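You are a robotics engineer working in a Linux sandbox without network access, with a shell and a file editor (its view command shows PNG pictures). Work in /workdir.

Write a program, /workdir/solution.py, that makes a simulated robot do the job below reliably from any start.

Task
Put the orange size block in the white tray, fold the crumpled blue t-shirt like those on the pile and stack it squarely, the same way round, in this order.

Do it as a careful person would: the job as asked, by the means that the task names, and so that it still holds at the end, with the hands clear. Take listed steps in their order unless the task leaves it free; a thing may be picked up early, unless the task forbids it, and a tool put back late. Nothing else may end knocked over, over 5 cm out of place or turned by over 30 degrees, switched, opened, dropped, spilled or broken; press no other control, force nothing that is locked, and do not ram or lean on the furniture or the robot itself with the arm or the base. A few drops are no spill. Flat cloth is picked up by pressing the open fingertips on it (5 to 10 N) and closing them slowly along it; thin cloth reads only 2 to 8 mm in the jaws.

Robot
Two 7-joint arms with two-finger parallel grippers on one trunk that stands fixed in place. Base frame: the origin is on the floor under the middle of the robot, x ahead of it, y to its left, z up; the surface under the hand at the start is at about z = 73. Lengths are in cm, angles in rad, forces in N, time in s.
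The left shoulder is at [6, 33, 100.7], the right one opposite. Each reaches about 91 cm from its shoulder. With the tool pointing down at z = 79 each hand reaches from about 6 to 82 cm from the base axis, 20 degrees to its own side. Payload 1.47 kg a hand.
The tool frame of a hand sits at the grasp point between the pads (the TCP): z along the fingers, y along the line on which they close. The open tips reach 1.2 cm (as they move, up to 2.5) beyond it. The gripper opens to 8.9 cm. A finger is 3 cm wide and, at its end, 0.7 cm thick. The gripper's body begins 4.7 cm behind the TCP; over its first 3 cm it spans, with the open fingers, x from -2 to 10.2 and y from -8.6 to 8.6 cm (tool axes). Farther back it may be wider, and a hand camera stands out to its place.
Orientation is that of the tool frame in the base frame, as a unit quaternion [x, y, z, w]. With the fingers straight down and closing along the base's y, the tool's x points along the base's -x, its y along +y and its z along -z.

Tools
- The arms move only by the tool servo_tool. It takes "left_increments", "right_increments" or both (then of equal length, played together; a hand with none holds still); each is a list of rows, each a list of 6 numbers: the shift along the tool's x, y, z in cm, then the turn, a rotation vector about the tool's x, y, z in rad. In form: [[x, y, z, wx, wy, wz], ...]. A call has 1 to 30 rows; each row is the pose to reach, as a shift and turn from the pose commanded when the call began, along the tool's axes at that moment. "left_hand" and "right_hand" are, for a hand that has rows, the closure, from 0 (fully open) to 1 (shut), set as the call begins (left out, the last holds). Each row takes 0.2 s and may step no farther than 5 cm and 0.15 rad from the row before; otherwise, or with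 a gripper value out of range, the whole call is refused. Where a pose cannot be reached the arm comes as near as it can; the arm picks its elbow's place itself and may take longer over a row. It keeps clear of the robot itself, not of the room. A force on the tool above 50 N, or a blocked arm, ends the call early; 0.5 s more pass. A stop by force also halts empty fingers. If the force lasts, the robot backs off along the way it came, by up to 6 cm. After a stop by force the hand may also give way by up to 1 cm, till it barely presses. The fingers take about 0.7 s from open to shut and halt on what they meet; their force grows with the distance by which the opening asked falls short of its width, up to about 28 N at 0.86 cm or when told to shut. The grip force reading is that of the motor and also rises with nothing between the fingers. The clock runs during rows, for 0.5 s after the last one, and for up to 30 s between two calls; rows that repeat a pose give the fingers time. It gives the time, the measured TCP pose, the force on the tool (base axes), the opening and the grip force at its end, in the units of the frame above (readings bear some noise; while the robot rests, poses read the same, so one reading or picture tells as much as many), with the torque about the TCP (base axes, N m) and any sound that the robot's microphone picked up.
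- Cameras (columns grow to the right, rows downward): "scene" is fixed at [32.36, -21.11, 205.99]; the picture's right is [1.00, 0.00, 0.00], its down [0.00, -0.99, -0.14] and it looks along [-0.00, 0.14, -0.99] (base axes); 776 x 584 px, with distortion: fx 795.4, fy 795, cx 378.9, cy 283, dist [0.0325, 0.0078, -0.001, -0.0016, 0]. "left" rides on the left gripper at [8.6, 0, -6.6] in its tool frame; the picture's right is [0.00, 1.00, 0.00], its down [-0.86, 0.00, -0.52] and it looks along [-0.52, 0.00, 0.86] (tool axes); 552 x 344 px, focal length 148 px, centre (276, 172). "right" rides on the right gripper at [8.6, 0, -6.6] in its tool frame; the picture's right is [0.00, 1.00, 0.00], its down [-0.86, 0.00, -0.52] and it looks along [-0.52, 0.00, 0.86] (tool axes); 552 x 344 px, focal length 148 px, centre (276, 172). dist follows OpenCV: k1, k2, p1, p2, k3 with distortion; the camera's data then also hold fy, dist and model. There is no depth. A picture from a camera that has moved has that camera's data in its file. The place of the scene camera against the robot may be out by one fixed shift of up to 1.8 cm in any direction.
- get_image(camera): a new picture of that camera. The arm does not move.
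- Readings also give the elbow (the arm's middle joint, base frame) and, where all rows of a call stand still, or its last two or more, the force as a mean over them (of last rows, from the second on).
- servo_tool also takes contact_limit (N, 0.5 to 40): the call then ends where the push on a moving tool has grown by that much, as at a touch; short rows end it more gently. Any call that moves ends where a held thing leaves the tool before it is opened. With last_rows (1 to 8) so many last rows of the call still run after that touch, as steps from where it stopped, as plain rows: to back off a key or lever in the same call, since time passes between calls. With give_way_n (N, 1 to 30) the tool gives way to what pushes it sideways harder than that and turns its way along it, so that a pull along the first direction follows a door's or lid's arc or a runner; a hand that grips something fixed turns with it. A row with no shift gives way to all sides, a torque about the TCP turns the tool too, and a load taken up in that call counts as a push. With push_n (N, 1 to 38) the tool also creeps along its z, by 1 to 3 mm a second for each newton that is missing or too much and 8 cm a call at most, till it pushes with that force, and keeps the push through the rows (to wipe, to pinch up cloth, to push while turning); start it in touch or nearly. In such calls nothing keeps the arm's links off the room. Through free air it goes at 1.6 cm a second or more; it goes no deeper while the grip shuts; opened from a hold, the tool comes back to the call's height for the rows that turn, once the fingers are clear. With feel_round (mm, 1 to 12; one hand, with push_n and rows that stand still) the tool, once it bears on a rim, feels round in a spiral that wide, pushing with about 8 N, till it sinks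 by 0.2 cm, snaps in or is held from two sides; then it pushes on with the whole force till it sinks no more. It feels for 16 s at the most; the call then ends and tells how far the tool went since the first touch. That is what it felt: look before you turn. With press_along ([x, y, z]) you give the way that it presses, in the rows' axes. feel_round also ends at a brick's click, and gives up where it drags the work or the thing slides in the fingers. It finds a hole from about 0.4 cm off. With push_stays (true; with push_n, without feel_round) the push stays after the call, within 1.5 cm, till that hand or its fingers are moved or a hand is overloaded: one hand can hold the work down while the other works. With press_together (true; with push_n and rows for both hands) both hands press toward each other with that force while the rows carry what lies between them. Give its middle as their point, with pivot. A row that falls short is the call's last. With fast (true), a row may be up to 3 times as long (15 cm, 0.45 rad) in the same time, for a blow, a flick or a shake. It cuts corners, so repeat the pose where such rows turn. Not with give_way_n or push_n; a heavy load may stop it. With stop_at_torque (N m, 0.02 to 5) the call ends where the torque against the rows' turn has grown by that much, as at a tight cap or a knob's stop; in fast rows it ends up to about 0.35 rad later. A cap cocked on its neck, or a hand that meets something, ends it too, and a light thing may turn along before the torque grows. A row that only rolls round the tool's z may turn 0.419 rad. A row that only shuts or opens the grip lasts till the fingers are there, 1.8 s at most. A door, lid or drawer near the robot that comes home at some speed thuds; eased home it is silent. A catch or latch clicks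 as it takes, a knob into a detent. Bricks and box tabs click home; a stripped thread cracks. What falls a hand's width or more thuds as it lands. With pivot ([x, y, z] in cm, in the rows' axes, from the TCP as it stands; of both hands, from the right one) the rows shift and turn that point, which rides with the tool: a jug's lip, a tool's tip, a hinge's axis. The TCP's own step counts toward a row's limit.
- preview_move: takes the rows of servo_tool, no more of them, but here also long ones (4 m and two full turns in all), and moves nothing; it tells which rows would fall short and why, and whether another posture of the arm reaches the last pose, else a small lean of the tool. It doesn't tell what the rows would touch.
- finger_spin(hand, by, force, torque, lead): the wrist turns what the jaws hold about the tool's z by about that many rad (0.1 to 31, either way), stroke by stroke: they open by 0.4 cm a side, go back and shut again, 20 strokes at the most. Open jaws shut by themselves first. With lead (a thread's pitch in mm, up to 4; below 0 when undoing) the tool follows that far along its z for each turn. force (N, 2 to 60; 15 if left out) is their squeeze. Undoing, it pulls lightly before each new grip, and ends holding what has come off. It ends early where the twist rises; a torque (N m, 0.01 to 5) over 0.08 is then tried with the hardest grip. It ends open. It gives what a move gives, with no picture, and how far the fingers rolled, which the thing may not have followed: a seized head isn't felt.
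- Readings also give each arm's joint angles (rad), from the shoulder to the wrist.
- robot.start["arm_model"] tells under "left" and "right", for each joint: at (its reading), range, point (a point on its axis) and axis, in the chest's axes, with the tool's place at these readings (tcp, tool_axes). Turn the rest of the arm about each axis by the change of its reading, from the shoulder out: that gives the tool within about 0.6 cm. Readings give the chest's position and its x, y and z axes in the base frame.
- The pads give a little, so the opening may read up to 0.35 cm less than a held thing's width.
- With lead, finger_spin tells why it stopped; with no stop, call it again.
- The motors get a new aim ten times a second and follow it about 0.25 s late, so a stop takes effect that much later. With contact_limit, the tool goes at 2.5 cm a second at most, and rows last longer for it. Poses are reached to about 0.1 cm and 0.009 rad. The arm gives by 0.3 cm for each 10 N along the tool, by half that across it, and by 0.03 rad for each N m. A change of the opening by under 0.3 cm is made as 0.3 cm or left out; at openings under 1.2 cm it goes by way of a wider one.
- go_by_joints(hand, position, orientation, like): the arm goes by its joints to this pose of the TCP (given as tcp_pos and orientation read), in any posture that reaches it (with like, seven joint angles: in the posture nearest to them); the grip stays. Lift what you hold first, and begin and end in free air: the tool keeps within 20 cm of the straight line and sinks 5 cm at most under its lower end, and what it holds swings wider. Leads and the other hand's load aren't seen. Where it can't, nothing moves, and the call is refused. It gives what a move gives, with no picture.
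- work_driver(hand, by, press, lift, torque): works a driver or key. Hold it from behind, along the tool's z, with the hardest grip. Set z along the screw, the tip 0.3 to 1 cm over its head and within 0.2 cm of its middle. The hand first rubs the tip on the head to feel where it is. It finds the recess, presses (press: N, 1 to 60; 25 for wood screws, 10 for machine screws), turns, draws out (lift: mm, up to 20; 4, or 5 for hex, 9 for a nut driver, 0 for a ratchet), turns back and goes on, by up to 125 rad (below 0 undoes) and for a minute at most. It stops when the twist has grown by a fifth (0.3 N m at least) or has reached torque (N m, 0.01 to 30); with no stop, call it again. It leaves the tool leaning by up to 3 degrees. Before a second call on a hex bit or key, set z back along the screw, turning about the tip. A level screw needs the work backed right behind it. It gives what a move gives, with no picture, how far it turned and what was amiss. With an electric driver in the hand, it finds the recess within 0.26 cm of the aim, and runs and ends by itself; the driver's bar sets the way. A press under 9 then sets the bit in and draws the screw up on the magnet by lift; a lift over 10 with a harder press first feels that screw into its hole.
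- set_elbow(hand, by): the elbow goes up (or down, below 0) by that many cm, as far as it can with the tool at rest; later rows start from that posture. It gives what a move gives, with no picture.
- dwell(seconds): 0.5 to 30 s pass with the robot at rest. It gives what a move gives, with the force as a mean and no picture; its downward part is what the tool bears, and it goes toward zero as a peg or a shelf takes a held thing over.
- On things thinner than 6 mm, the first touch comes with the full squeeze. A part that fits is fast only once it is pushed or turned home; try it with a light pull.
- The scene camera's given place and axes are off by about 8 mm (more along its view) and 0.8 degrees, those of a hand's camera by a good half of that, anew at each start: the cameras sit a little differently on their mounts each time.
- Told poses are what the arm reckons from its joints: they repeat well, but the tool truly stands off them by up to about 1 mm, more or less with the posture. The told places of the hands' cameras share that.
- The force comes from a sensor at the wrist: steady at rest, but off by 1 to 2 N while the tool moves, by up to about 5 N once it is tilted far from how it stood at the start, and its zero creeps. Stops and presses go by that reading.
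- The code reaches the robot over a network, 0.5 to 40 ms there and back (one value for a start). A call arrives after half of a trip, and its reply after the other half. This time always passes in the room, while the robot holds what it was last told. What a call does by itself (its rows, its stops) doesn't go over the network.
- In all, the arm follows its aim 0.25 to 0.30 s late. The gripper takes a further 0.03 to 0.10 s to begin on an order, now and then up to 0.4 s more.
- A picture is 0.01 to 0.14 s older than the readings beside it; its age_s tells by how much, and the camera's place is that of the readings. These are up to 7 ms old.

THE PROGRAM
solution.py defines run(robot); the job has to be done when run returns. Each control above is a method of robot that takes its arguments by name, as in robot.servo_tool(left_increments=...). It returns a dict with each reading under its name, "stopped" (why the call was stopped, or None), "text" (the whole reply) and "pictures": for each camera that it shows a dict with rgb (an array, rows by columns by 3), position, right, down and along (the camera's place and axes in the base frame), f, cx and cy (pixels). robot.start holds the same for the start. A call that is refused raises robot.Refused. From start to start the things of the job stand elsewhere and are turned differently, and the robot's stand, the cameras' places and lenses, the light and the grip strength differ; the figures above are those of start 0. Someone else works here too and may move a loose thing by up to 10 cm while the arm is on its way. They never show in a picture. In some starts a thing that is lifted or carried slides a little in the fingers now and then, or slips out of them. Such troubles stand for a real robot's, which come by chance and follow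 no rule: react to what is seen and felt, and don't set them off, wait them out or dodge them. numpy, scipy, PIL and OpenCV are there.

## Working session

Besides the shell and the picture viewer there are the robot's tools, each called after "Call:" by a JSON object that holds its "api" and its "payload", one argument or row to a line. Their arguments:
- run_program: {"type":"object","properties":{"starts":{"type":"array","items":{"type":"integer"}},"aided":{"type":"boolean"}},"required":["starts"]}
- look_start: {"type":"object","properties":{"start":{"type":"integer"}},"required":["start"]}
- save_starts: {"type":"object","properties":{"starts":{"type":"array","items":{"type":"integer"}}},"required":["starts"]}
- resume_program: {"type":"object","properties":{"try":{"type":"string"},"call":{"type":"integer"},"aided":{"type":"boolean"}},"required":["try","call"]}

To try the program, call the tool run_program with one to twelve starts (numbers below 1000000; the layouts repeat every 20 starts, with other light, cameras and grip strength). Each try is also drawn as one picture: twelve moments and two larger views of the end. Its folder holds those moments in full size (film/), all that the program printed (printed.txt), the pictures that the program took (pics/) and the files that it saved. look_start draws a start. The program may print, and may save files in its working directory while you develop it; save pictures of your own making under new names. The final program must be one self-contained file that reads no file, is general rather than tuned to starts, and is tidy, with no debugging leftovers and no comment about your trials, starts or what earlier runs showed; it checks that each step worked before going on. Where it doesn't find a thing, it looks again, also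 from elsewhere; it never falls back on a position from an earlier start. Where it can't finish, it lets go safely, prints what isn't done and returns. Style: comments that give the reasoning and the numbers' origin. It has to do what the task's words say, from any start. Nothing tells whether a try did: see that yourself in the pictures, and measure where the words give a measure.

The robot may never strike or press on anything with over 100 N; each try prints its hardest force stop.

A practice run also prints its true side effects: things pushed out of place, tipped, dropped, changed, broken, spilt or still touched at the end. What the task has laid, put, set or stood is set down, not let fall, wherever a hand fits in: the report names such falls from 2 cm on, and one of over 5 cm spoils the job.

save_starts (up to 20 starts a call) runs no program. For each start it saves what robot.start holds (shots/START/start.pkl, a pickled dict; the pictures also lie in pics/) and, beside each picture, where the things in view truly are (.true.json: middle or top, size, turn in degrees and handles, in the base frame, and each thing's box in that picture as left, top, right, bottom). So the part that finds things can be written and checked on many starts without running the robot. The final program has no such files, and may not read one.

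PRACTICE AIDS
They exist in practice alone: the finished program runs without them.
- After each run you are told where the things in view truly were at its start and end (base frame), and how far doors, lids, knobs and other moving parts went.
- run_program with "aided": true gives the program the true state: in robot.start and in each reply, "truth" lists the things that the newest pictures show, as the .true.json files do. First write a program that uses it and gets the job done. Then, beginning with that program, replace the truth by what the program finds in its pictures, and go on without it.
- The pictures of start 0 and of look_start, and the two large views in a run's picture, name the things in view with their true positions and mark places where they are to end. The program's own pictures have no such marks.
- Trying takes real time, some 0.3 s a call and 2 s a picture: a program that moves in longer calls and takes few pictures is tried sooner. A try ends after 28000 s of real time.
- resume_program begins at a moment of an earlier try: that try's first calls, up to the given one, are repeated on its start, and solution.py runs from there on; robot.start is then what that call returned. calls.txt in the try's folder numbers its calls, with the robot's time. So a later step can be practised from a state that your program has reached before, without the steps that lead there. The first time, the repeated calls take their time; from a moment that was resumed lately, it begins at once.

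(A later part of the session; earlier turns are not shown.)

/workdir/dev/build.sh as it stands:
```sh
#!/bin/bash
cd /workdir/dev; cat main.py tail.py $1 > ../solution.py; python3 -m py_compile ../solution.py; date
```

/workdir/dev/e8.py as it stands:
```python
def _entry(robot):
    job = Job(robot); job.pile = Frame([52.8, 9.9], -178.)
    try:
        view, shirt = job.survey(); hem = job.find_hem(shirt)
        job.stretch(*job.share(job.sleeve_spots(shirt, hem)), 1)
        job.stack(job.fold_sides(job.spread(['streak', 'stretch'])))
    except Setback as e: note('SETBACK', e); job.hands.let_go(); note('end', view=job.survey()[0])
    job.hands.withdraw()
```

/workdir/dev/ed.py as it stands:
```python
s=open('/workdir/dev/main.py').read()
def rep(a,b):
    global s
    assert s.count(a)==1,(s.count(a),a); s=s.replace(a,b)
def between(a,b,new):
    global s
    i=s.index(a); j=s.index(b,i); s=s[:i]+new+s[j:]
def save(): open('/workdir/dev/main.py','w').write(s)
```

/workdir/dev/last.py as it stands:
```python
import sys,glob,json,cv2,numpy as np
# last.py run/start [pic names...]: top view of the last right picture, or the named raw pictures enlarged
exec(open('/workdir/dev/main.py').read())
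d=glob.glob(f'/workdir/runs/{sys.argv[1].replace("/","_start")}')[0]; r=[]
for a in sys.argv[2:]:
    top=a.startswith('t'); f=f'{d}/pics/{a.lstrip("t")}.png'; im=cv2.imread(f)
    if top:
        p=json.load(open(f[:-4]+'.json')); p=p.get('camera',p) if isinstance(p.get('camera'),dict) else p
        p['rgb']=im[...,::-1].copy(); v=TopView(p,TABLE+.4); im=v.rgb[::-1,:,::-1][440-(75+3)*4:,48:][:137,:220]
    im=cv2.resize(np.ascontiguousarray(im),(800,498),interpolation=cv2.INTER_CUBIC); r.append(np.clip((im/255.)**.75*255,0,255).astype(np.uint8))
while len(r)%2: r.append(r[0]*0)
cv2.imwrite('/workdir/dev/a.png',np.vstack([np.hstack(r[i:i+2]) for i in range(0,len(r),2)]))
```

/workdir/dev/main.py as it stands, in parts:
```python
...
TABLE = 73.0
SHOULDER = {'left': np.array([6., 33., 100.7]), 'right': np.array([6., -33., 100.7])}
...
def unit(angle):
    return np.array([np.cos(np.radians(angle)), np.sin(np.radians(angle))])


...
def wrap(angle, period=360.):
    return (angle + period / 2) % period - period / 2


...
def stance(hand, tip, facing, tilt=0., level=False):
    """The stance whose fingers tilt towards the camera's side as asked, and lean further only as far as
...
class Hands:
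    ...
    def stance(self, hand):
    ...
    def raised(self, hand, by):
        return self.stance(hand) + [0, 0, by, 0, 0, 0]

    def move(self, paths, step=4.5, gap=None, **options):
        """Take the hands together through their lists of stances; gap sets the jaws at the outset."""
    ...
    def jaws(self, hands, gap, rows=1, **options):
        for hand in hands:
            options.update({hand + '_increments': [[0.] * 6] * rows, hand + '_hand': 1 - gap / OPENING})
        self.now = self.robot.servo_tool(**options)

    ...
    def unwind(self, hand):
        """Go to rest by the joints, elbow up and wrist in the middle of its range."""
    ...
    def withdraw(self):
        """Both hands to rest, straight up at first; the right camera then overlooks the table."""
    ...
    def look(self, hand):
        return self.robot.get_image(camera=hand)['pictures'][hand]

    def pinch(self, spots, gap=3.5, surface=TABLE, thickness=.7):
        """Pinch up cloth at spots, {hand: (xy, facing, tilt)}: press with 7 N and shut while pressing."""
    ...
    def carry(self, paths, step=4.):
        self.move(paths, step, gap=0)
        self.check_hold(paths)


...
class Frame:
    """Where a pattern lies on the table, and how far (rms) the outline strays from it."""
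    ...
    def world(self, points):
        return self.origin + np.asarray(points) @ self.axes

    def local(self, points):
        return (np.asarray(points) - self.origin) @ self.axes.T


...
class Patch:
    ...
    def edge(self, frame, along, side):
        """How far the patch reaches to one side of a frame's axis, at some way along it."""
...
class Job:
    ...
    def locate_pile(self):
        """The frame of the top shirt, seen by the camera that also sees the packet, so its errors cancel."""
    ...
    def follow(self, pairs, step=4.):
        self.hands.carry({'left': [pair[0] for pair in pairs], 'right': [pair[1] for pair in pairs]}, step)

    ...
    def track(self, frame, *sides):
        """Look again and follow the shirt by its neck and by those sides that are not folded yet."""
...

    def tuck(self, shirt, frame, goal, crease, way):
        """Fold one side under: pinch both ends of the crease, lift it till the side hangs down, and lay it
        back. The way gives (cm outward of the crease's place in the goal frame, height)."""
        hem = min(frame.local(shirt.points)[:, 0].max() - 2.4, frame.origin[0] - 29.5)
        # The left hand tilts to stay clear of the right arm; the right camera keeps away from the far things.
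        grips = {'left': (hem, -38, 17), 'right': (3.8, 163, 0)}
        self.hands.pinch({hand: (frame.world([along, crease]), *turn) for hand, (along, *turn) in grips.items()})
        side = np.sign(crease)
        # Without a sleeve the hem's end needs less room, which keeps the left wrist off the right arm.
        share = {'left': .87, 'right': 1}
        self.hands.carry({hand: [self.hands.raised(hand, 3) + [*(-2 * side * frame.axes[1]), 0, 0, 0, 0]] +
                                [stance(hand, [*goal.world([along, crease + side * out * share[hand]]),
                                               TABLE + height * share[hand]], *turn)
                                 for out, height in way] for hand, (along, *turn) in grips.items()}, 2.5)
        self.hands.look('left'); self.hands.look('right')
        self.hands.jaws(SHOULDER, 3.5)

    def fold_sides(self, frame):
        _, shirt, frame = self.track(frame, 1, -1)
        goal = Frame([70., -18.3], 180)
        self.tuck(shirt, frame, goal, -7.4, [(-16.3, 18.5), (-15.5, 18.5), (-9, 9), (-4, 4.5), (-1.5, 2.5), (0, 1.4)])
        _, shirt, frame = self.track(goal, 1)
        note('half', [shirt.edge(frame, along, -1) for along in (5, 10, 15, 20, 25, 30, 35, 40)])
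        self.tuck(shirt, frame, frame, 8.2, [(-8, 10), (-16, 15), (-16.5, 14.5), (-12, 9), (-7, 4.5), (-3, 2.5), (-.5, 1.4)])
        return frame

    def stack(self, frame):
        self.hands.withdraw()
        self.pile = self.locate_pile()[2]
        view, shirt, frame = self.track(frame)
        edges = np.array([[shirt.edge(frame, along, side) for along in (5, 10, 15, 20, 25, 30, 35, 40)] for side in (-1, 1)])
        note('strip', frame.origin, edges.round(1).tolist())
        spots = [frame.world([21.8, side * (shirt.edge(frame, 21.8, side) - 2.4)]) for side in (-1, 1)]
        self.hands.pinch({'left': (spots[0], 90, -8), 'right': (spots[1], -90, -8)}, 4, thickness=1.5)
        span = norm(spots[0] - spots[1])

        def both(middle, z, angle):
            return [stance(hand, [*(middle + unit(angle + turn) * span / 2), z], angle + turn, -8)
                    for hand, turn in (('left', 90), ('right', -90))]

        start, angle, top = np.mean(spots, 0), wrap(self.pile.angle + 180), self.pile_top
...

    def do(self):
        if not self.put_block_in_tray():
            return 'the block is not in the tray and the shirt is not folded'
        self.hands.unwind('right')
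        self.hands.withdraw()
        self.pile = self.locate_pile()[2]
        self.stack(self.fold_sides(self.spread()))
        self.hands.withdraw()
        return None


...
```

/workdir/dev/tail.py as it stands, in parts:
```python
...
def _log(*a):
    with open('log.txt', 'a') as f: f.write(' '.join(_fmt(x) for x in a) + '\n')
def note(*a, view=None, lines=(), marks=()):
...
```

View /workdir/dev/b.png

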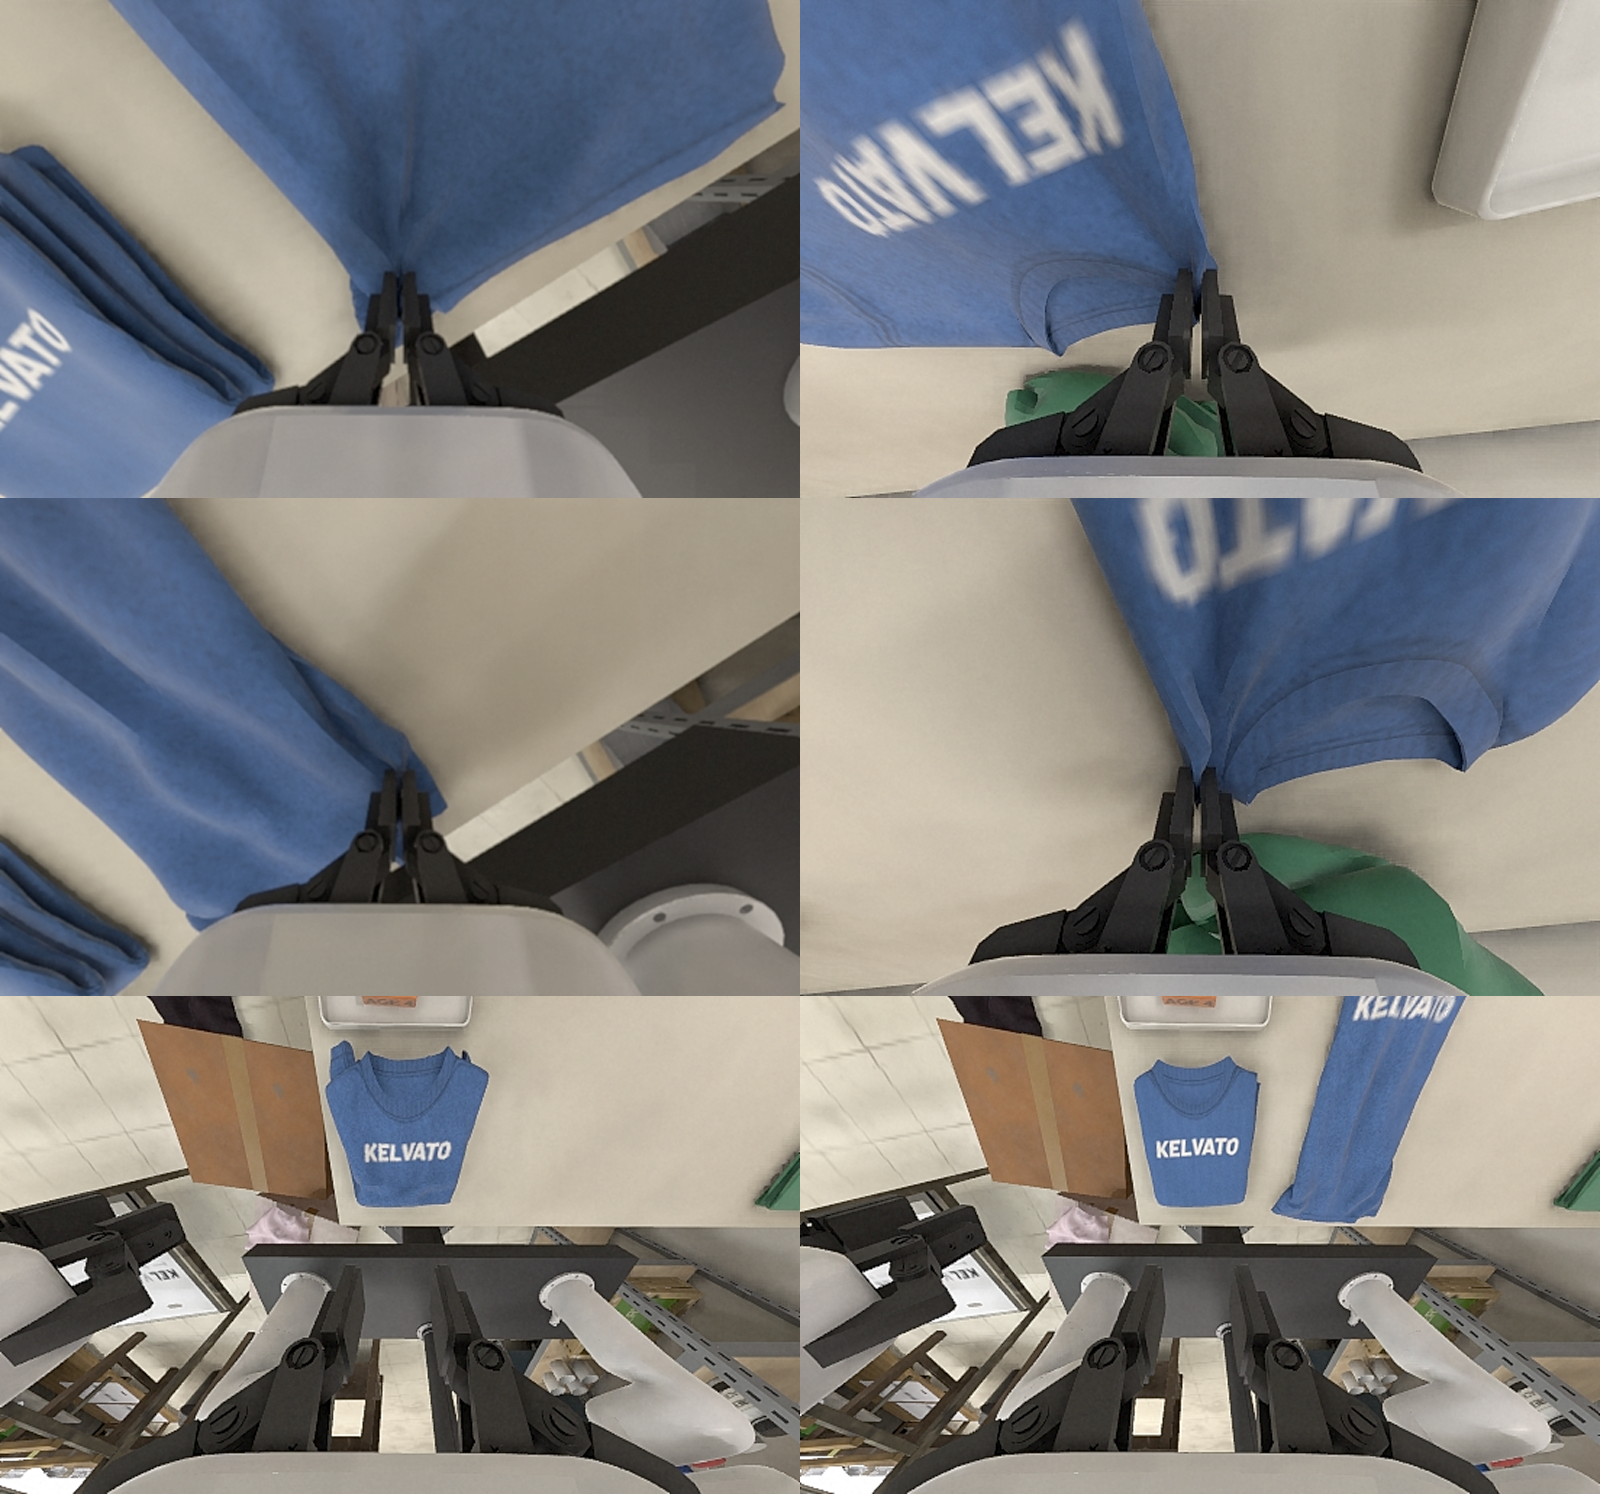

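View /workdir/dev/a.png

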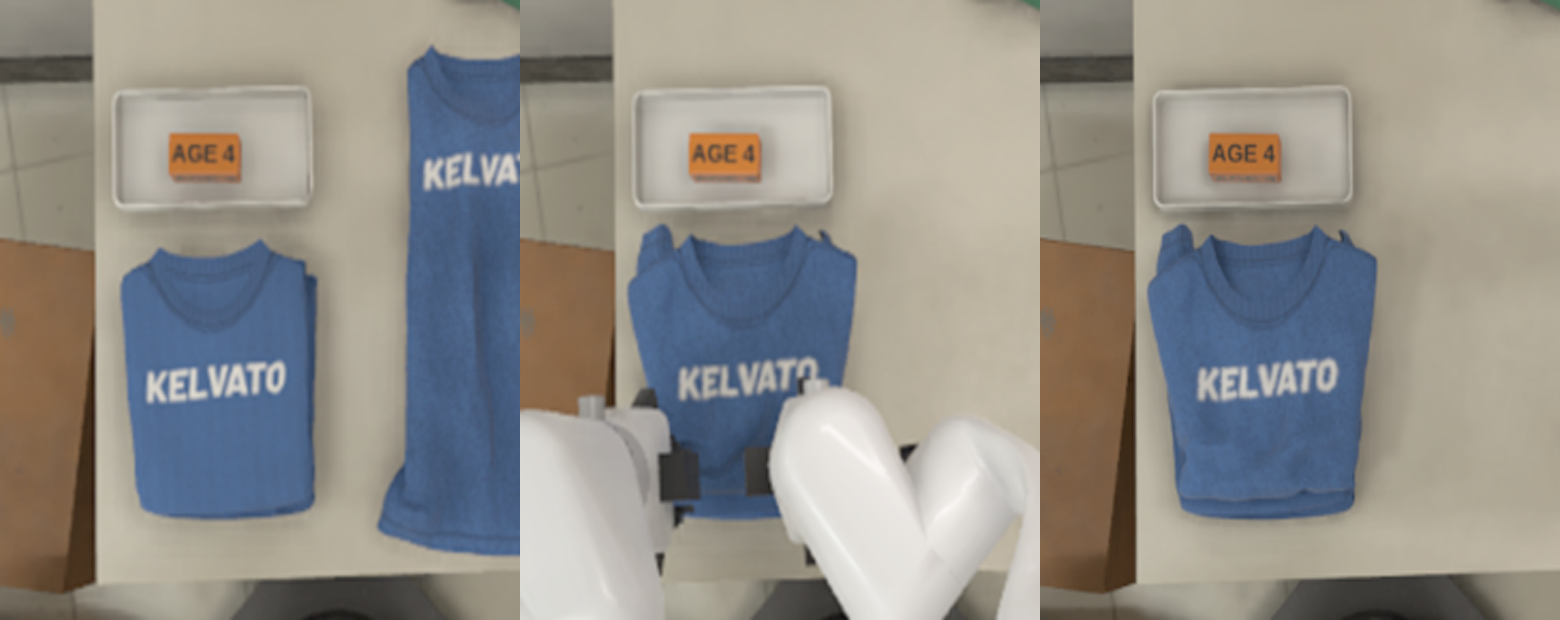

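```bash
cd /workdir; cat > dev/e10.py <<'E'
def _entry(robot):
    job = Job(robot); h = job.hands
    h.unwind('right'); h.withdraw(); h.unwind('left')
    def go(pts, name, step=3):
        _log(name)
        try: h.move({k: [p[k] for p in pts] for k in SHOULDER}, step, gap=3.5)
        except Setback as e: note('SB', e)
    for facing in (0, -12):
        def at(y, z, roll=0, ry=None, rz=None): return {'left': stance('left', [29.5, y, TABLE + z], facing) + [0, 0, 0, 0, 0, -np.radians(roll)], 'right': stance('right', [66, ry or y, TABLE + (rz or z)], 163)}
        go([at(-23, 10, 20), at(-23, 4, 0), at(-23, 1)], f'pinch1 {facing}')
        go([at(-25, 4, 8), at(-25, 16, 25, -27.2, 18.5), at(-11, 2, 25)], 'lift1')
        go([at(-26.5, 10, 20), at(-26.5, 4, 0), at(-26.5, 1)], 'pinch2')
        go([at(-24, 4, 0), at(-19, 9, 0), at(-11, 14, 0), at(-19, 9, 0), at(-23.5, 2.5, 0), at(-26, 1.4, 0)], 'lift2')
    for span, tilt in ((12, -8), (9, -12), (7, -15), (7, -10)):
        def both(x, y, z): return {'left': stance('left', [x, y + span / 2, z], 90, tilt), 'right': stance('right', [x, y - span / 2, z], -90, tilt)}
        go([both(47, -18, 92), both(53, 5, 101), both(32, 5, 86), both(40, -5, 95)], f'span {span} {tilt}', 4.5)
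E
dev/build.sh e10.py
```

```text
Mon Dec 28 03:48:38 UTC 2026
```

Call:
{"api": "run_program", "payload": {
  "starts": [9],
  "aided": true
}}

```text
start 9: the program ran to its end; ended at 68 s after 16 calls; force stops 0; side effects: none; picture: runs/031_start9/film.png
truly, at the start (base frame, cm): orange size block middle [35.9, 9.2, 78.6], turned -85.0 degrees; team tee tray top [60.3, 10.2, 73.4], turned -90.0 degrees; blue t-shirt middle [47.7, -33.7, 76.2], its own corners (two of the hem, then the upper outer ends) [[56.2, -32.3, 73.2], [48.5, -34.2, 73.1], [42.9, -23.9, 73.1], [53.4, -41.1, 73.1]], the middle of its top edge [38.7, -31.0, 73.2], 20% lying open; folded blue t-shirt middle [40.6, 9.8, 76.1], turned -88.0 degrees; folded blue t-shirt middle [40.5, 9.0, 74.0], turned -90.0 degrees; white tray middle [60.3, 10.2, 74.1], turned -90.0 degrees
truly, at the end (base frame, cm): orange size block middle [35.9, 9.2, 78.6], turned -85.0 degrees; team tee tray top [60.3, 10.2, 73.4], turned -90.0 degrees; blue t-shirt middle [47.7, -33.7, 76.2], its own corners (two of the hem, then the upper outer ends) [[56.2, -32.3, 73.2], [48.5, -34.2, 73.1], [42.9, -23.9, 73.1], [53.4, -41.1, 73.1]], the middle of its top edge [38.7, -31.0, 73.2], 20% lying open; folded blue t-shirt middle [40.6, 9.8, 76.1], turned -88.0 degrees; folded blue t-shirt middle [40.5, 9.0, 74.0], turned -90.0 degrees; white tray middle [60.3, 10.2, 74.1], turned -90.0 degrees
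```

```bash
cd /workdir; cat runs/031_start9/log.txt | cut -c1-460
```

```text
  1 3.8 go_by n=0 R [52.04, -31.03, 113.01] F=[-0.1, 0.0, 0.1] g=8.88 j=[-0.2, -0.0, 0.2, 1.6, 0.0, 1.6, -0.0]  
  2 9.1 servo n=24 L [37.97, 28.03, 103.47] F=[0.2, -0.2, 0.1] g=8.88 j=[0.0, -0.5, 0.1, 2.3, 0.0, 1.3, -0.0]  
  3 10.3 go_by n=0 L [38.0, 28.04, 103.47] F=[0.4, -0.2, 0.2] g=8.88 j=[0.5, -0.6, -0.2, 2.3, -0.1, 1.3, 0.1]  
pinch1 0
  4 16.6 servo n=25 L [29.67, -23.02, 76.46] F=[0.1, 0.0, 0.4] g=3.48 j=[1.1, 0.7, 0.1, 1.6, -0.1, 0.8, 1.2] R [66.01, -23.02, 76.48] F=[-0.1, 0.3, -0.1] g=3.48 j=[-0.1, 0.8, 0.4, 1.6, -0.3, 0.8, -2.5]  
lift1
  5 20.3 servo n=15 L [29.47, -9.9, 77.29] F=[0.4, 0.4, 0.3] g=3.48 j=[0.5, 0.4, 0.6, 2.4, 0.6, 0.0, 0.4] R [66.02, -11.01, 77.54] F=[0.1, 0.0, 0.1] g=3.48 j=[0.1, 0.8, 0.4, 1.4, -0.4, 0.9, -2.3]  
pinch2
  6 23.0 servo n=10 L [29.45, -26.49, 76.35] F=[0.4, 0.1, 0.3] g=3.48 j=[1.2, 0.8, -0.0, 1.4, 0.0, 0.9, 1.2] R [65.93, -26.47, 76.46] F=[0.0, -0.1, 0.1] g=3.48 j=[-0.2, 0.7, 0.4, 1.6, -0.4, 0.8, -2.5]  
lift2
  7 27.8 servo n=17 L [29.46, -25.99, 76.96] F=[0.2, 0.2, 0.7] g=3.48 j=[1.2, 0.8, 0.0, 1.5, -0.0, 0.9, 1.2] R [66.01, -26.01, 76.93] F=[-0.1, 0.2, 0.0] g=3.48 j=[-0.2, 0.7, 0.4, 1.6, -0.4, 0.8, -2.5]  
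pinch1 -12
  8 30.0 servo n=8 L [29.59, -23.07, 76.43] F=[0.4, 0.4, 0.0] g=3.48 j=[1.1, 0.7, 0.0, 1.6, -0.0, 0.8, 1.0] R [65.98, -22.91, 76.46] F=[0.2, -0.6, -0.1] g=3.48 j=[-0.2, 0.8, 0.4, 1.6, -0.4, 0.8, -2.5]  
lift1
  9 34.4 servo n=15 L [29.41, -9.95, 77.37] F=[0.2, 0.0, 0.5] g=3.48 j=[0.5, 0.4, 0.6, 2.4, 0.7, 0.0, 0.1] R [66.01, -11.18, 77.47] F=[0.0, 0.3, -0.1] g=3.48 j=[0.0, 0.8, 0.4, 1.4, -0.4, 0.9, -2.3]  
pinch2
  10 37.7 servo n=10 L [29.54, -26.49, 76.57] F=[0.2, -0.1, 0.5] g=3.48 j=[1.2, 0.8, -0.0, 1.4, 0.0, 0.9, 1.0] R [66.02, -26.39, 76.56] F=[0.0, 0.0, -0.3] g=3.48 j=[-0.2, 0.7, 0.4, 1.6, -0.4, 0.8, -2.5]  
lift2
  11 42.4 servo n=17 L [29.48, -25.97, 76.87] F=[-0.1, -0.1, 0.4] g=3.48 j=[1.2, 0.8, -0.0, 1.5, 0.0, 0.9, 1.0] R [66.0, -25.95, 76.92] F=[0.3, -0.1, 0.1] g=3.48 j=[-0.2, 0.7, 0.4, 1.6, -0.4, 0.8, -2.5]  
span 12 -8
  12 49.8 servo n=30 L [45.36, -12.96, 92.87] F=[0.1, -0.1, 0.4] g=3.48 j=[1.1, 0.4, -0.4, 1.6, 0.3, 1.0, 2.1] R [48.72, -24.43, 93.0] F=[0.1, 0.1, -0.2] g=3.48 j=[0.1, -0.1, 0.1, 2.3, 0.2, 1.0, 1.2]  
  13 54.1 servo n=19 L [39.99, 1.28, 97.68] F=[0.3, -0.3, 0.5] g=3.48 j=[1.1, -0.1, -0.4, 2.1, 0.1, 1.0, 2.2] R [39.94, -11.41, 97.6] F=[0.6, -0.1, 0.1] g=3.48 j=[0.3, -0.3, 0.2, 2.3, 0.2, 1.0, 1.9]  
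span 9 -12
  14 58.6 servo n=20 L [39.97, 0.05, 97.67] F=[0.5, 0.2, 0.6] g=3.48 j=[1.0, -0.1, -0.3, 2.2, 0.2, 0.9, 2.2] R [40.08, -10.0, 97.68] F=[-0.1, 0.1, -0.3] g=3.48 j=[0.4, -0.3, 0.1, 2.3, 0.3, 1.0, 1.9]  
span 7 -15
  15 63.2 servo n=20 L [39.96, -0.87, 97.76] F=[0.7, 0.3, 0.3] g=3.48 j=[0.9, -0.1, -0.2, 2.2, 0.2, 0.9, 2.2] R [39.95, -9.21, 97.79] F=[-0.1, -0.2, -0.2] g=3.48 j=[0.5, -0.3, 0.0, 2.4, 0.3, 1.0, 1.9]  
span 7 -10
  16 67.9 servo n=20 L [40.06, -1.05, 97.65] F=[1.1, 1.9, 0.0] g=3.48 j=[0.8, -0.1, -0.1, 2.1, 0.2, 1.0, 2.2] R [39.98, -8.87, 97.67] F=[-1.0, -1.6, 0.4] g=3.48 j=[0.5, -0.3, 0.0, 2.3, 0.2, 1.0, 2.0]  
END t=68 real=59
```

```bash
cd /workdir; python3 - <<'E'
exec(open('dev/ed.py').read())
between("    def tuck(self","    def do(self):",'''    def tuck(self, shirt, frame, goal, crease, way):
        """Fold one side under: pinch both ends of the crease, lift it till the side hangs down, and lay it
        back. The way gives (cm outward of the crease's place in the goal frame, height)."""
        side = np.sign(crease)
        hem = min(frame.local(shirt.points)[:, 0].max() - 2.4, frame.origin[0] - 29.5)
        # The jaws close across the crease, so that the pinched pleat is a part of it. The right camera
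        # keeps away from the far things, as far as its wrist turns.
        ends, facing = {'left': (hem, crease - .4 * side), 'right': (3.8, crease)}, {'left': 0, 'right': 163}
        self.hands.pinch({hand: (frame.world(ends[hand]), facing[hand]) for hand in SHOULDER})
        # Without a sleeve the hem's end needs less room. With that and a lean the left wrist clears the right arm.
        share = {'left': .8, 'right': 1}
        paths = {hand: [self.hands.raised(hand, 3) + [*(-2 * side * frame.axes[1]), 0, 0, 0, 0]] +
                       [stance(hand, [*goal.world(np.add(ends[hand], (0, side * out * share[hand]))),
                                      TABLE + height * share[hand]], facing[hand]) for out, height in way]
                 for hand in SHOULDER}
        if side < 0:
            for step, lean in zip(paths['left'], (8, 25, 25, 20, 15, 10, 10)):
                step[5] -= np.radians(lean)
        self.hands.carry(paths, 2.5)
        self.hands.jaws(SHOULDER, 3.5)

    def fold_sides(self, frame):
        _, shirt, frame = self.track(frame, 1, -1)
        goal = Frame([70., -18.3], 180)
        self.tuck(shirt, frame, goal, -7.7, [(-16.3, 18.5), (-15.5, 18.5), (-9, 9), (-4, 4.5), (-1.5, 2.5), (0, 1.5)])
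        _, shirt, frame = self.track(goal, 1)
        note('half', [shirt.edge(frame, along, -1) for along in (5, 10, 15, 20, 25, 30, 35, 40)])
        self.tuck(shirt, frame, frame, 8.2, [(-8, 10), (-16, 15), (-16.5, 14.5), (-12, 9), (-7, 4.5), (-3, 2.5), (.5, 1.5)])
        return frame

    def stack(self, frame):
        self.hands.withdraw()
        self.pile = self.locate_pile()[2]
        view, shirt, frame = self.track(frame)
        edges = np.array([[shirt.edge(frame, along, side) for along in (5, 10, 15, 20, 25, 30, 35, 40)] for side in (-1, 1)])
        note('strip', frame.origin, edges.round(1).tolist())
        span, tilt, fold = 8.6, -13, 23.3
        middle = (shirt.edge(frame, fold, 1) - shirt.edge(frame, fold, -1)) / 2
        spots = [frame.world([fold, middle + side * span / 2]) for side in (-1, 1)]
        self.hands.pinch({'left': (spots[0], 90, tilt), 'right': (spots[1], -90, tilt)}, 4, thickness=1.5)

        def both(middle, z, angle):
            return [stance(hand, [*(middle + unit(angle + turn) * span / 2), z], angle + turn, tilt)
                    for hand, turn in (('left', 90), ('right', -90))]

        angle, top = wrap(self.pile.angle + 180), self.pile_top
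        self.follow([both(frame.world([fold - 5, middle]), TABLE + 13, 0), both(frame.world([fold - 12, middle]), TABLE + 25, 0)], 3)
        self.hands.look('left'); self.hands.look('right'); self.hands.look('scene')
        self.follow([both(self.pile.world([-1, 0]), top + 24.5, angle)], 3)
        self.hands.look('left'); self.hands.look('right'); self.hands.look('scene')
        self.follow([both(self.pile.world([along, 0]), top + height, angle)
                     for along, height in ((-1, 22), (2.5, 19.5), (9.5, 13.3), (17, 6), (21, 3), (22, 2))], 2.5)
        self.hands.jaws(SHOULDER, 3.5)
        self.hands.withdraw()
        self.pile_top += 2.5
        self.locate_pile()

''')
save()
E
dev/build.sh e8.py
```

```text
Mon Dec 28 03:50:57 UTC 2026
```

Call:
{"api": "resume_program", "payload": {
  "try": "020_start9",
  "call": 98,
  "aided": true
}}

```text
start 9: the program ran to its end; ended at 356 s after 55 calls; force stops 0; side effects: none; picture: runs/032_start9/film.png
truly, at the start (base frame, cm): orange size block middle [35.9, 9.2, 78.6], turned -85.0 degrees; team tee tray top [60.3, 10.2, 73.4], turned -90.0 degrees; blue t-shirt middle [47.7, -33.7, 76.2], its own corners (two of the hem, then the upper outer ends) [[56.2, -32.3, 73.2], [48.5, -34.2, 73.1], [42.9, -23.9, 73.1], [53.4, -41.1, 73.1]], the middle of its top edge [38.7, -31.0, 73.2], 20% lying open; folded blue t-shirt middle [40.6, 9.8, 76.1], turned -88.0 degrees; folded blue t-shirt middle [40.5, 9.0, 74.0], turned -90.0 degrees; white tray middle [60.3, 10.2, 74.1], turned -90.0 degrees
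truly, at the end (base frame, cm): orange size block middle [59.0, 10.9, 74.8], turned -92.0 degrees; team tee tray top [60.0, 10.2, 73.4], turned -90.0 degrees; blue t-shirt middle [38.7, 9.0, 79.0], its own corners (two of the hem, then the upper outer ends) [[48.0, 11.1, 77.3], [44.5, 5.4, 77.3], [44.6, 12.3, 79.3], [41.6, 8.4, 78.6]], the middle of its top edge [50.1, 9.1, 77.9], 24% lying open; folded blue t-shirt middle [40.6, 9.8, 76.1], turned -88.0 degrees; folded blue t-shirt middle [40.5, 9.0, 74.0], turned -90.0 degrees; white tray middle [60.0, 10.2, 74.1], turned -90.0 degrees
```

```bash
cd /workdir; cat runs/032_start9/log.txt | grep -v '^  [0-9]' | cut -c1-260; grep -c . runs/032_start9/calls.txt; ls runs/032_start9/pics | tr '\n' ' ';  python3 dev/zoom.py 2 1.3 032/9:1,3,5,6
```

```text
    truth {'own_corners': [[36.3, -13.5, 73.3], [35.5, -45.2, 73.8], [63.2, -49.3, 74.5], [65.6, -14.3, 73.7]], 'neck': [58.6, -30.0, 73.6], 'lies_open': 0.75, 'top_z': 76.1}
## v00 t=257 call=10 real=162 spread lay_from_hem hem 0.24 ends 48.1 area 1125
##  t=280 call=19 real=281 flat? 0.20 0.26 -0.01 -1.90 [69.2, -29.2] -178.91 178.79 21.47 -19.14
    truth {'own_corners': [[27.0, -14.3, 73.2], [25.5, -46.0, 73.4], [56.0, -49.0, 73.1], [59.1, -15.5, 74.7]], 'neck': [67.2, -29.0, 73.2], 'lies_open': 0.9, 'top_z': 75.8}
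## v01 t=280 call=19 real=281 spread flat hem 0.26 ends 49.0 area 1391
    truth {'own_corners': [[27.0, -14.3, 73.2], [25.5, -46.0, 73.4], [56.0, -49.0, 73.1], [59.1, -15.5, 74.7]], 'neck': [67.2, -29.0, 73.2], 'lies_open': 0.9, 'top_z': 75.8}
## v02 t=280 call=20 real=282 track [69.2, -29.2] -178.30 0.20
    truth {'own_corners': [[26.1, -18.0, 73.5], [26.0, -32.9, 73.3], [59.3, -40.9, 74.2], [58.5, -16.2, 73.8]], 'neck': [68.2, -16.7, 73.2], 'lies_open': 0.7, 'top_z': 75.6}
## v03 t=303 call=27 real=426 track [70.2, -16.8] -179.43 0.19
##  t=303 call=27 real=426 half [8.48, 8.03, 7.58, 7.63, 7.43, 7.23, 7.28, 7.08]
    truth {'own_corners': [[25.6, -19.4, 73.2], [25.4, -20.4, 73.7], [60.6, -18.3, 73.5], [58.4, -19.8, 73.6]], 'neck': [67.7, -18.7, 73.2], 'lies_open': 0.44, 'top_z': 76.2}
## v04 t=324 call=35 real=505 pile [52.8, 10.0] -177.93 0.58
    truth {'own_corners': [[25.6, -19.4, 73.2], [25.4, -20.4, 73.7], [60.6, -18.3, 73.5], [58.4, -19.8, 73.6]], 'neck': [67.7, -18.7, 73.2], 'lies_open': 0.44, 'top_z': 76.2}
## v05 t=328 call=37 real=510 track [69.7, -18.9] 177.30 0.25
##  t=328 call=37 real=510 strip [69.7, -18.9] [[7.80, 7.90, 7.90, 8.00, 7.80, 7.80, 7.90, 7.90], [7.20, 7.40, 7.10, 7.00, 7.20, 7.20, 7.10, 7.10]]
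    truth {'own_corners': [[48.0, 11.1, 77.3], [44.5, 5.4, 77.3], [44.6, 12.3, 79.3], [41.6, 8.4, 78.6]], 'neck': [50.1, 9.1, 77.9], 'lies_open': 0.24, 'top_z': 81.6}
## v06 t=353 call=54 real=664 pile [52.2, 9.1] 178.84 0.88
END t=356 real=667
153
127_right.json 127_right.png 128_right.json 128_right.png 138_right.json 138_right.png 149_right.json 149_right.png 150_right.json 150_right.png 158_right.json 158_right.png 167_right.json 167_right.png 170_right.json 170_right.png 176_left.json 176_left.png 177_right.json 177_right.png 178_scene.json 178_scene.png 180_left.json 180_left.png 181_right.json 181_right.png 182_scene.json 182_scene.png 187_right.json 187_right.png 
```

View /workdir/dev/a.png

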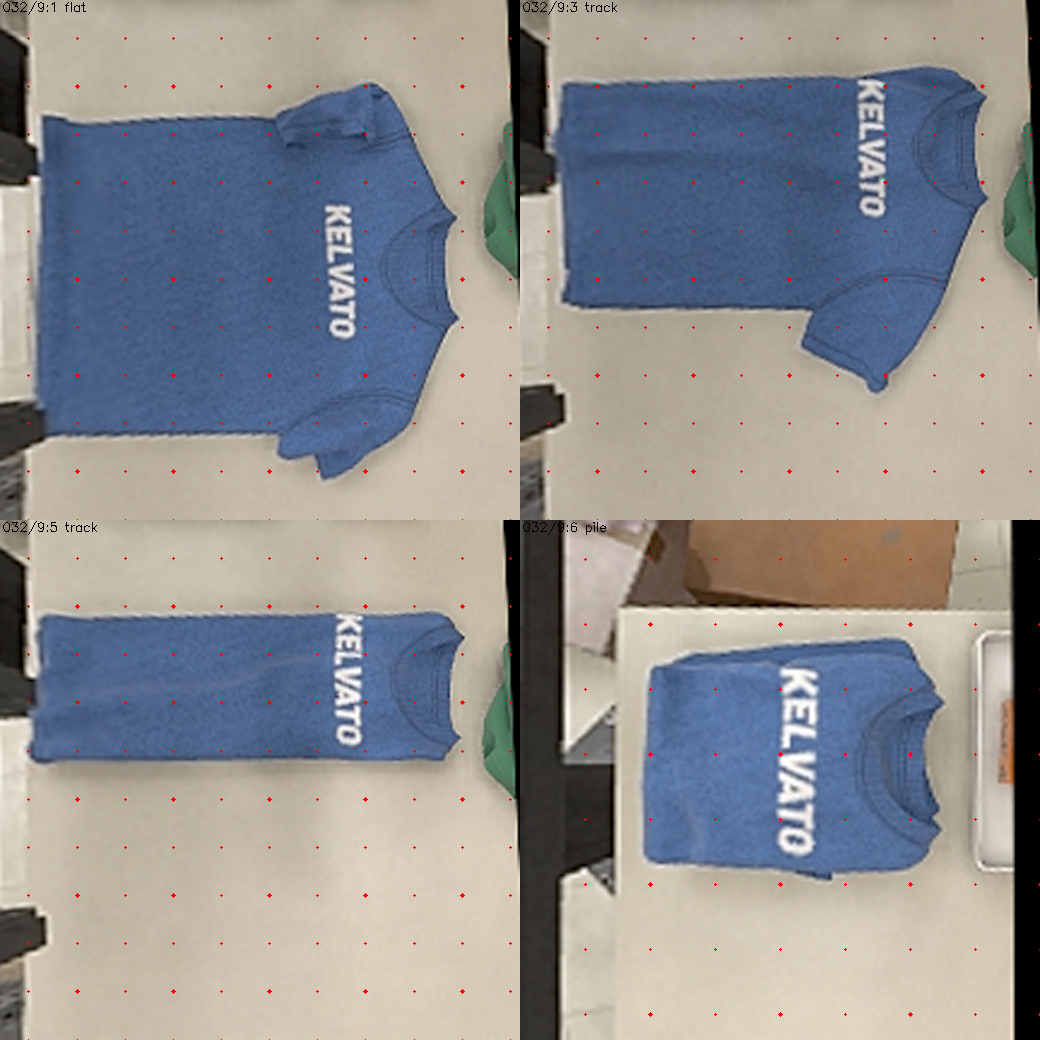

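```bash
cd /workdir; python3 dev/last.py 032/9 176_left 177_right 180_left 187_right; tail -32 runs/032_start9/log.txt | cut -c1-230 | grep '^  [0-9]'
```

```text
  25 297.8 servo n=1 L [30.18, -10.4, 76.19] F=[0.5, 0.0, 0.5] g=3.48 j=[-0.9, -0.9, 1.9, 2.2, 1.3, 0.9, 0.2] R [66.0, -10.54, 76.5] F=[0.2, 0.3, -0.1] g=3.52 j=[0.3, 0.8, 0.0, 1.4, -0.0, 0.9, -2.5]  
  26 303.0 servo n=23 L [38.09, 27.99, 103.57] F=[0.5, 0.0, 0.7] g=3.48 j=[-0.7, -0.7, 0.7, 2.3, 0.4, 1.4, -0.4] R [51.99, -30.78, 113.11] F=[0.7, -0.1, 0.0] g=3.52 j=[0.3, -0.0, -0.3, 1.6, -0.0, 1.6, 0.0]  
  28 308.3 servo n=23 L [29.64, -24.98, 76.01] F=[0.6, -0.2, 0.5] g=3.52 j=[-1.2, -1.2, 2.0, 1.4, 1.1, 1.2, 0.7] R [66.62, -25.12, 76.2] F=[-0.2, 0.3, -0.4] g=3.52 j=[0.2, 0.7, -0.1, 1.6, 0.0, 0.8, -2.7]  
  29 309.5 servo n=3 push_n L [29.66, -25.06, 75.74] F=[0.7, 0.5, 6.5] g=3.52 j=[-1.2, -1.2, 2.0, 1.4, 1.1, 1.2, 0.6] R [66.75, -25.11, 75.67] F=[-1.3, -0.4, 5.8] g=3.52 j=[0.2, 0.7, -0.1, 1.6, 0.0, 0.8, -2.7]  
  30 310.8 servo n=2 push_n L [29.73, -25.07, 75.78] F=[0.4, 0.3, 7.1] g=0.4 j=[-1.2, -1.2, 2.0, 1.4, 1.1, 1.2, 0.6] R [66.79, -25.04, 75.7] F=[-0.5, 0.2, 6.8] g=0.32 j=[0.2, 0.7, -0.1, 1.6, 0.1, 0.8, -2.7]  
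  31 315.6 servo n=21 L [29.46, -25.32, 76.32] F=[0.5, 0.9, 2.5] g=0.4 j=[-1.2, -1.2, 2.0, 1.4, 1.1, 1.2, 0.7] R [66.35, -25.6, 76.42] F=[-0.3, 0.1, -0.1] g=0.32 j=[0.1, 0.7, -0.0, 1.6, 0.0, 0.8, -2.7]  
  32 316.5 servo n=1 L [29.46, -25.31, 76.31] F=[0.4, 0.2, 0.8] g=3.48 j=[-1.2, -1.2, 2.0, 1.4, 1.1, 1.2, 0.7] R [66.36, -25.62, 76.45] F=[-0.2, -0.5, -0.1] g=3.52 j=[0.1, 0.7, -0.0, 1.6, 0.0, 0.8, -2.7]  
  33 321.6 servo n=23 L [37.77, 28.13, 103.33] F=[1.1, 0.3, 0.6] g=3.48 j=[-0.7, -0.7, 0.6, 2.3, 0.4, 1.4, -0.4] R [52.06, -30.99, 113.13] F=[0.2, -0.1, 0.1] g=3.52 j=[0.3, -0.0, -0.3, 1.6, -0.0, 1.6, 0.0]  
  34 324.2 servo n=10 R [36.87, 9.44, 109.41] F=[0.6, -0.2, 0.0] g=3.52 j=[0.7, 0.2, 0.2, 1.5, -0.0, 1.5, 1.0]  
  36 327.8 servo n=11 R [51.86, -30.96, 112.92] F=[0.3, -0.1, 0.1] g=3.52 j=[0.4, -0.0, -0.3, 1.6, -0.0, 1.6, 0.0]  
  38 332.2 servo n=15 L [46.15, -13.93, 77.0] F=[0.5, 0.1, 0.6] g=4.0 j=[-1.5, -1.1, 2.0, 1.7, 1.3, 1.1, 1.7] R [46.48, -23.58, 77.17] F=[-0.4, -0.2, 0.1] g=4.04 j=[0.3, 0.2, -0.2, 2.5, 0.6, 0.5, 1.3]  
  39 333.3 servo n=3 push_n L [46.22, -14.11, 76.2] F=[0.3, 0.0, 1.0] g=4.0 j=[-1.5, -1.1, 2.0, 1.7, 1.3, 1.1, 1.7] R [46.58, -23.47, 76.4] F=[-0.5, -0.3, 0.5] g=4.04 j=[0.3, 0.2, -0.2, 2.4, 0.6, 0.5, 1.2]  
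  40 334.5 servo n=3 push_n L [46.21, -14.2, 76.02] F=[0.5, 0.7, 5.1] g=4.0 j=[-1.5, -1.1, 2.0, 1.7, 1.4, 1.1, 1.7] R [46.63, -23.31, 76.03] F=[-0.8, -1.8, 6.0] g=4.04 j=[0.3, 0.2, -0.2, 2.4, 0.6, 0.5, 1.2]  
  41 335.8 servo n=2 push_n L [46.34, -14.23, 76.07] F=[1.4, 0.6, 6.6] g=0.6 j=[-1.5, -1.1, 2.0, 1.7, 1.4, 1.1, 1.7] R [46.74, -23.29, 76.12] F=[-0.1, -0.5, 7.4] g=0.65 j=[0.3, 0.2, -0.2, 2.4, 0.6, 0.5, 1.2]  
  42 338.4 servo n=10 L [58.29, -13.79, 100.15] F=[0.6, -1.1, 0.3] g=0.6 j=[-1.9, -1.0, 1.9, 1.0, 1.2, 1.5, 1.9] R [58.3, -23.64, 100.26] F=[0.0, 0.9, -0.3] g=0.65 j=[0.3, 0.2, -0.2, 1.7, 0.3, 1.2, 1.5]  
  46 341.0 servo n=10 L [53.53, 14.88, 104.35] F=[0.6, -1.1, 0.3] g=0.6 j=[-1.6, -0.6, 1.4, 1.7, 0.9, 1.6, 1.4] R [54.1, 5.21, 104.36] F=[-0.1, 0.1, 0.0] g=0.65 j=[0.6, 0.4, -0.0, 1.4, 0.2, 1.3, 2.1]  
  50 344.8 servo n=16 L [30.78, 14.24, 81.88] F=[0.9, -1.3, 0.8] g=0.6 j=[-0.7, -1.0, 1.3, 2.8, 1.3, 1.2, 1.2] R [30.85, 4.34, 81.93] F=[0.4, 1.3, 0.1] g=0.6 j=[0.8, 0.1, 0.1, 2.5, 0.3, 0.4, 2.2]  
  51 345.7 servo n=1 L [30.78, 14.25, 81.87] F=[0.7, -0.1, 0.7] g=3.48 j=[-0.7, -1.0, 1.3, 2.8, 1.3, 1.2, 1.2] R [30.84, 4.34, 81.92] F=[-0.2, 0.0, 0.2] g=3.52 j=[0.8, 0.1, 0.1, 2.5, 0.3, 0.4, 2.2]  
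  52 349.5 servo n=16 L [37.99, 27.86, 103.62] F=[0.3, 0.1, 0.7] g=3.48 j=[-0.6, -0.7, 0.6, 2.3, 0.3, 1.4, -0.3] R [52.15, -31.06, 112.83] F=[0.3, -0.1, -0.1] g=3.52 j=[0.6, -0.0, -0.5, 1.6, -0.0, 1.6, 0.0]  
  53 352.8 servo n=10 R [36.79, 9.45, 109.45] F=[0.1, -0.1, -0.2] g=3.52 j=[0.9, 0.2, 0.0, 1.5, -0.0, 1.5, 0.9]  
  55 356.4 servo n=11 R [51.88, -30.88, 112.95] F=[0.4, -0.3, 0.1] g=3.52 j=[0.6, -0.0, -0.5, 1.6, -0.0, 1.6, 0.0]  
```

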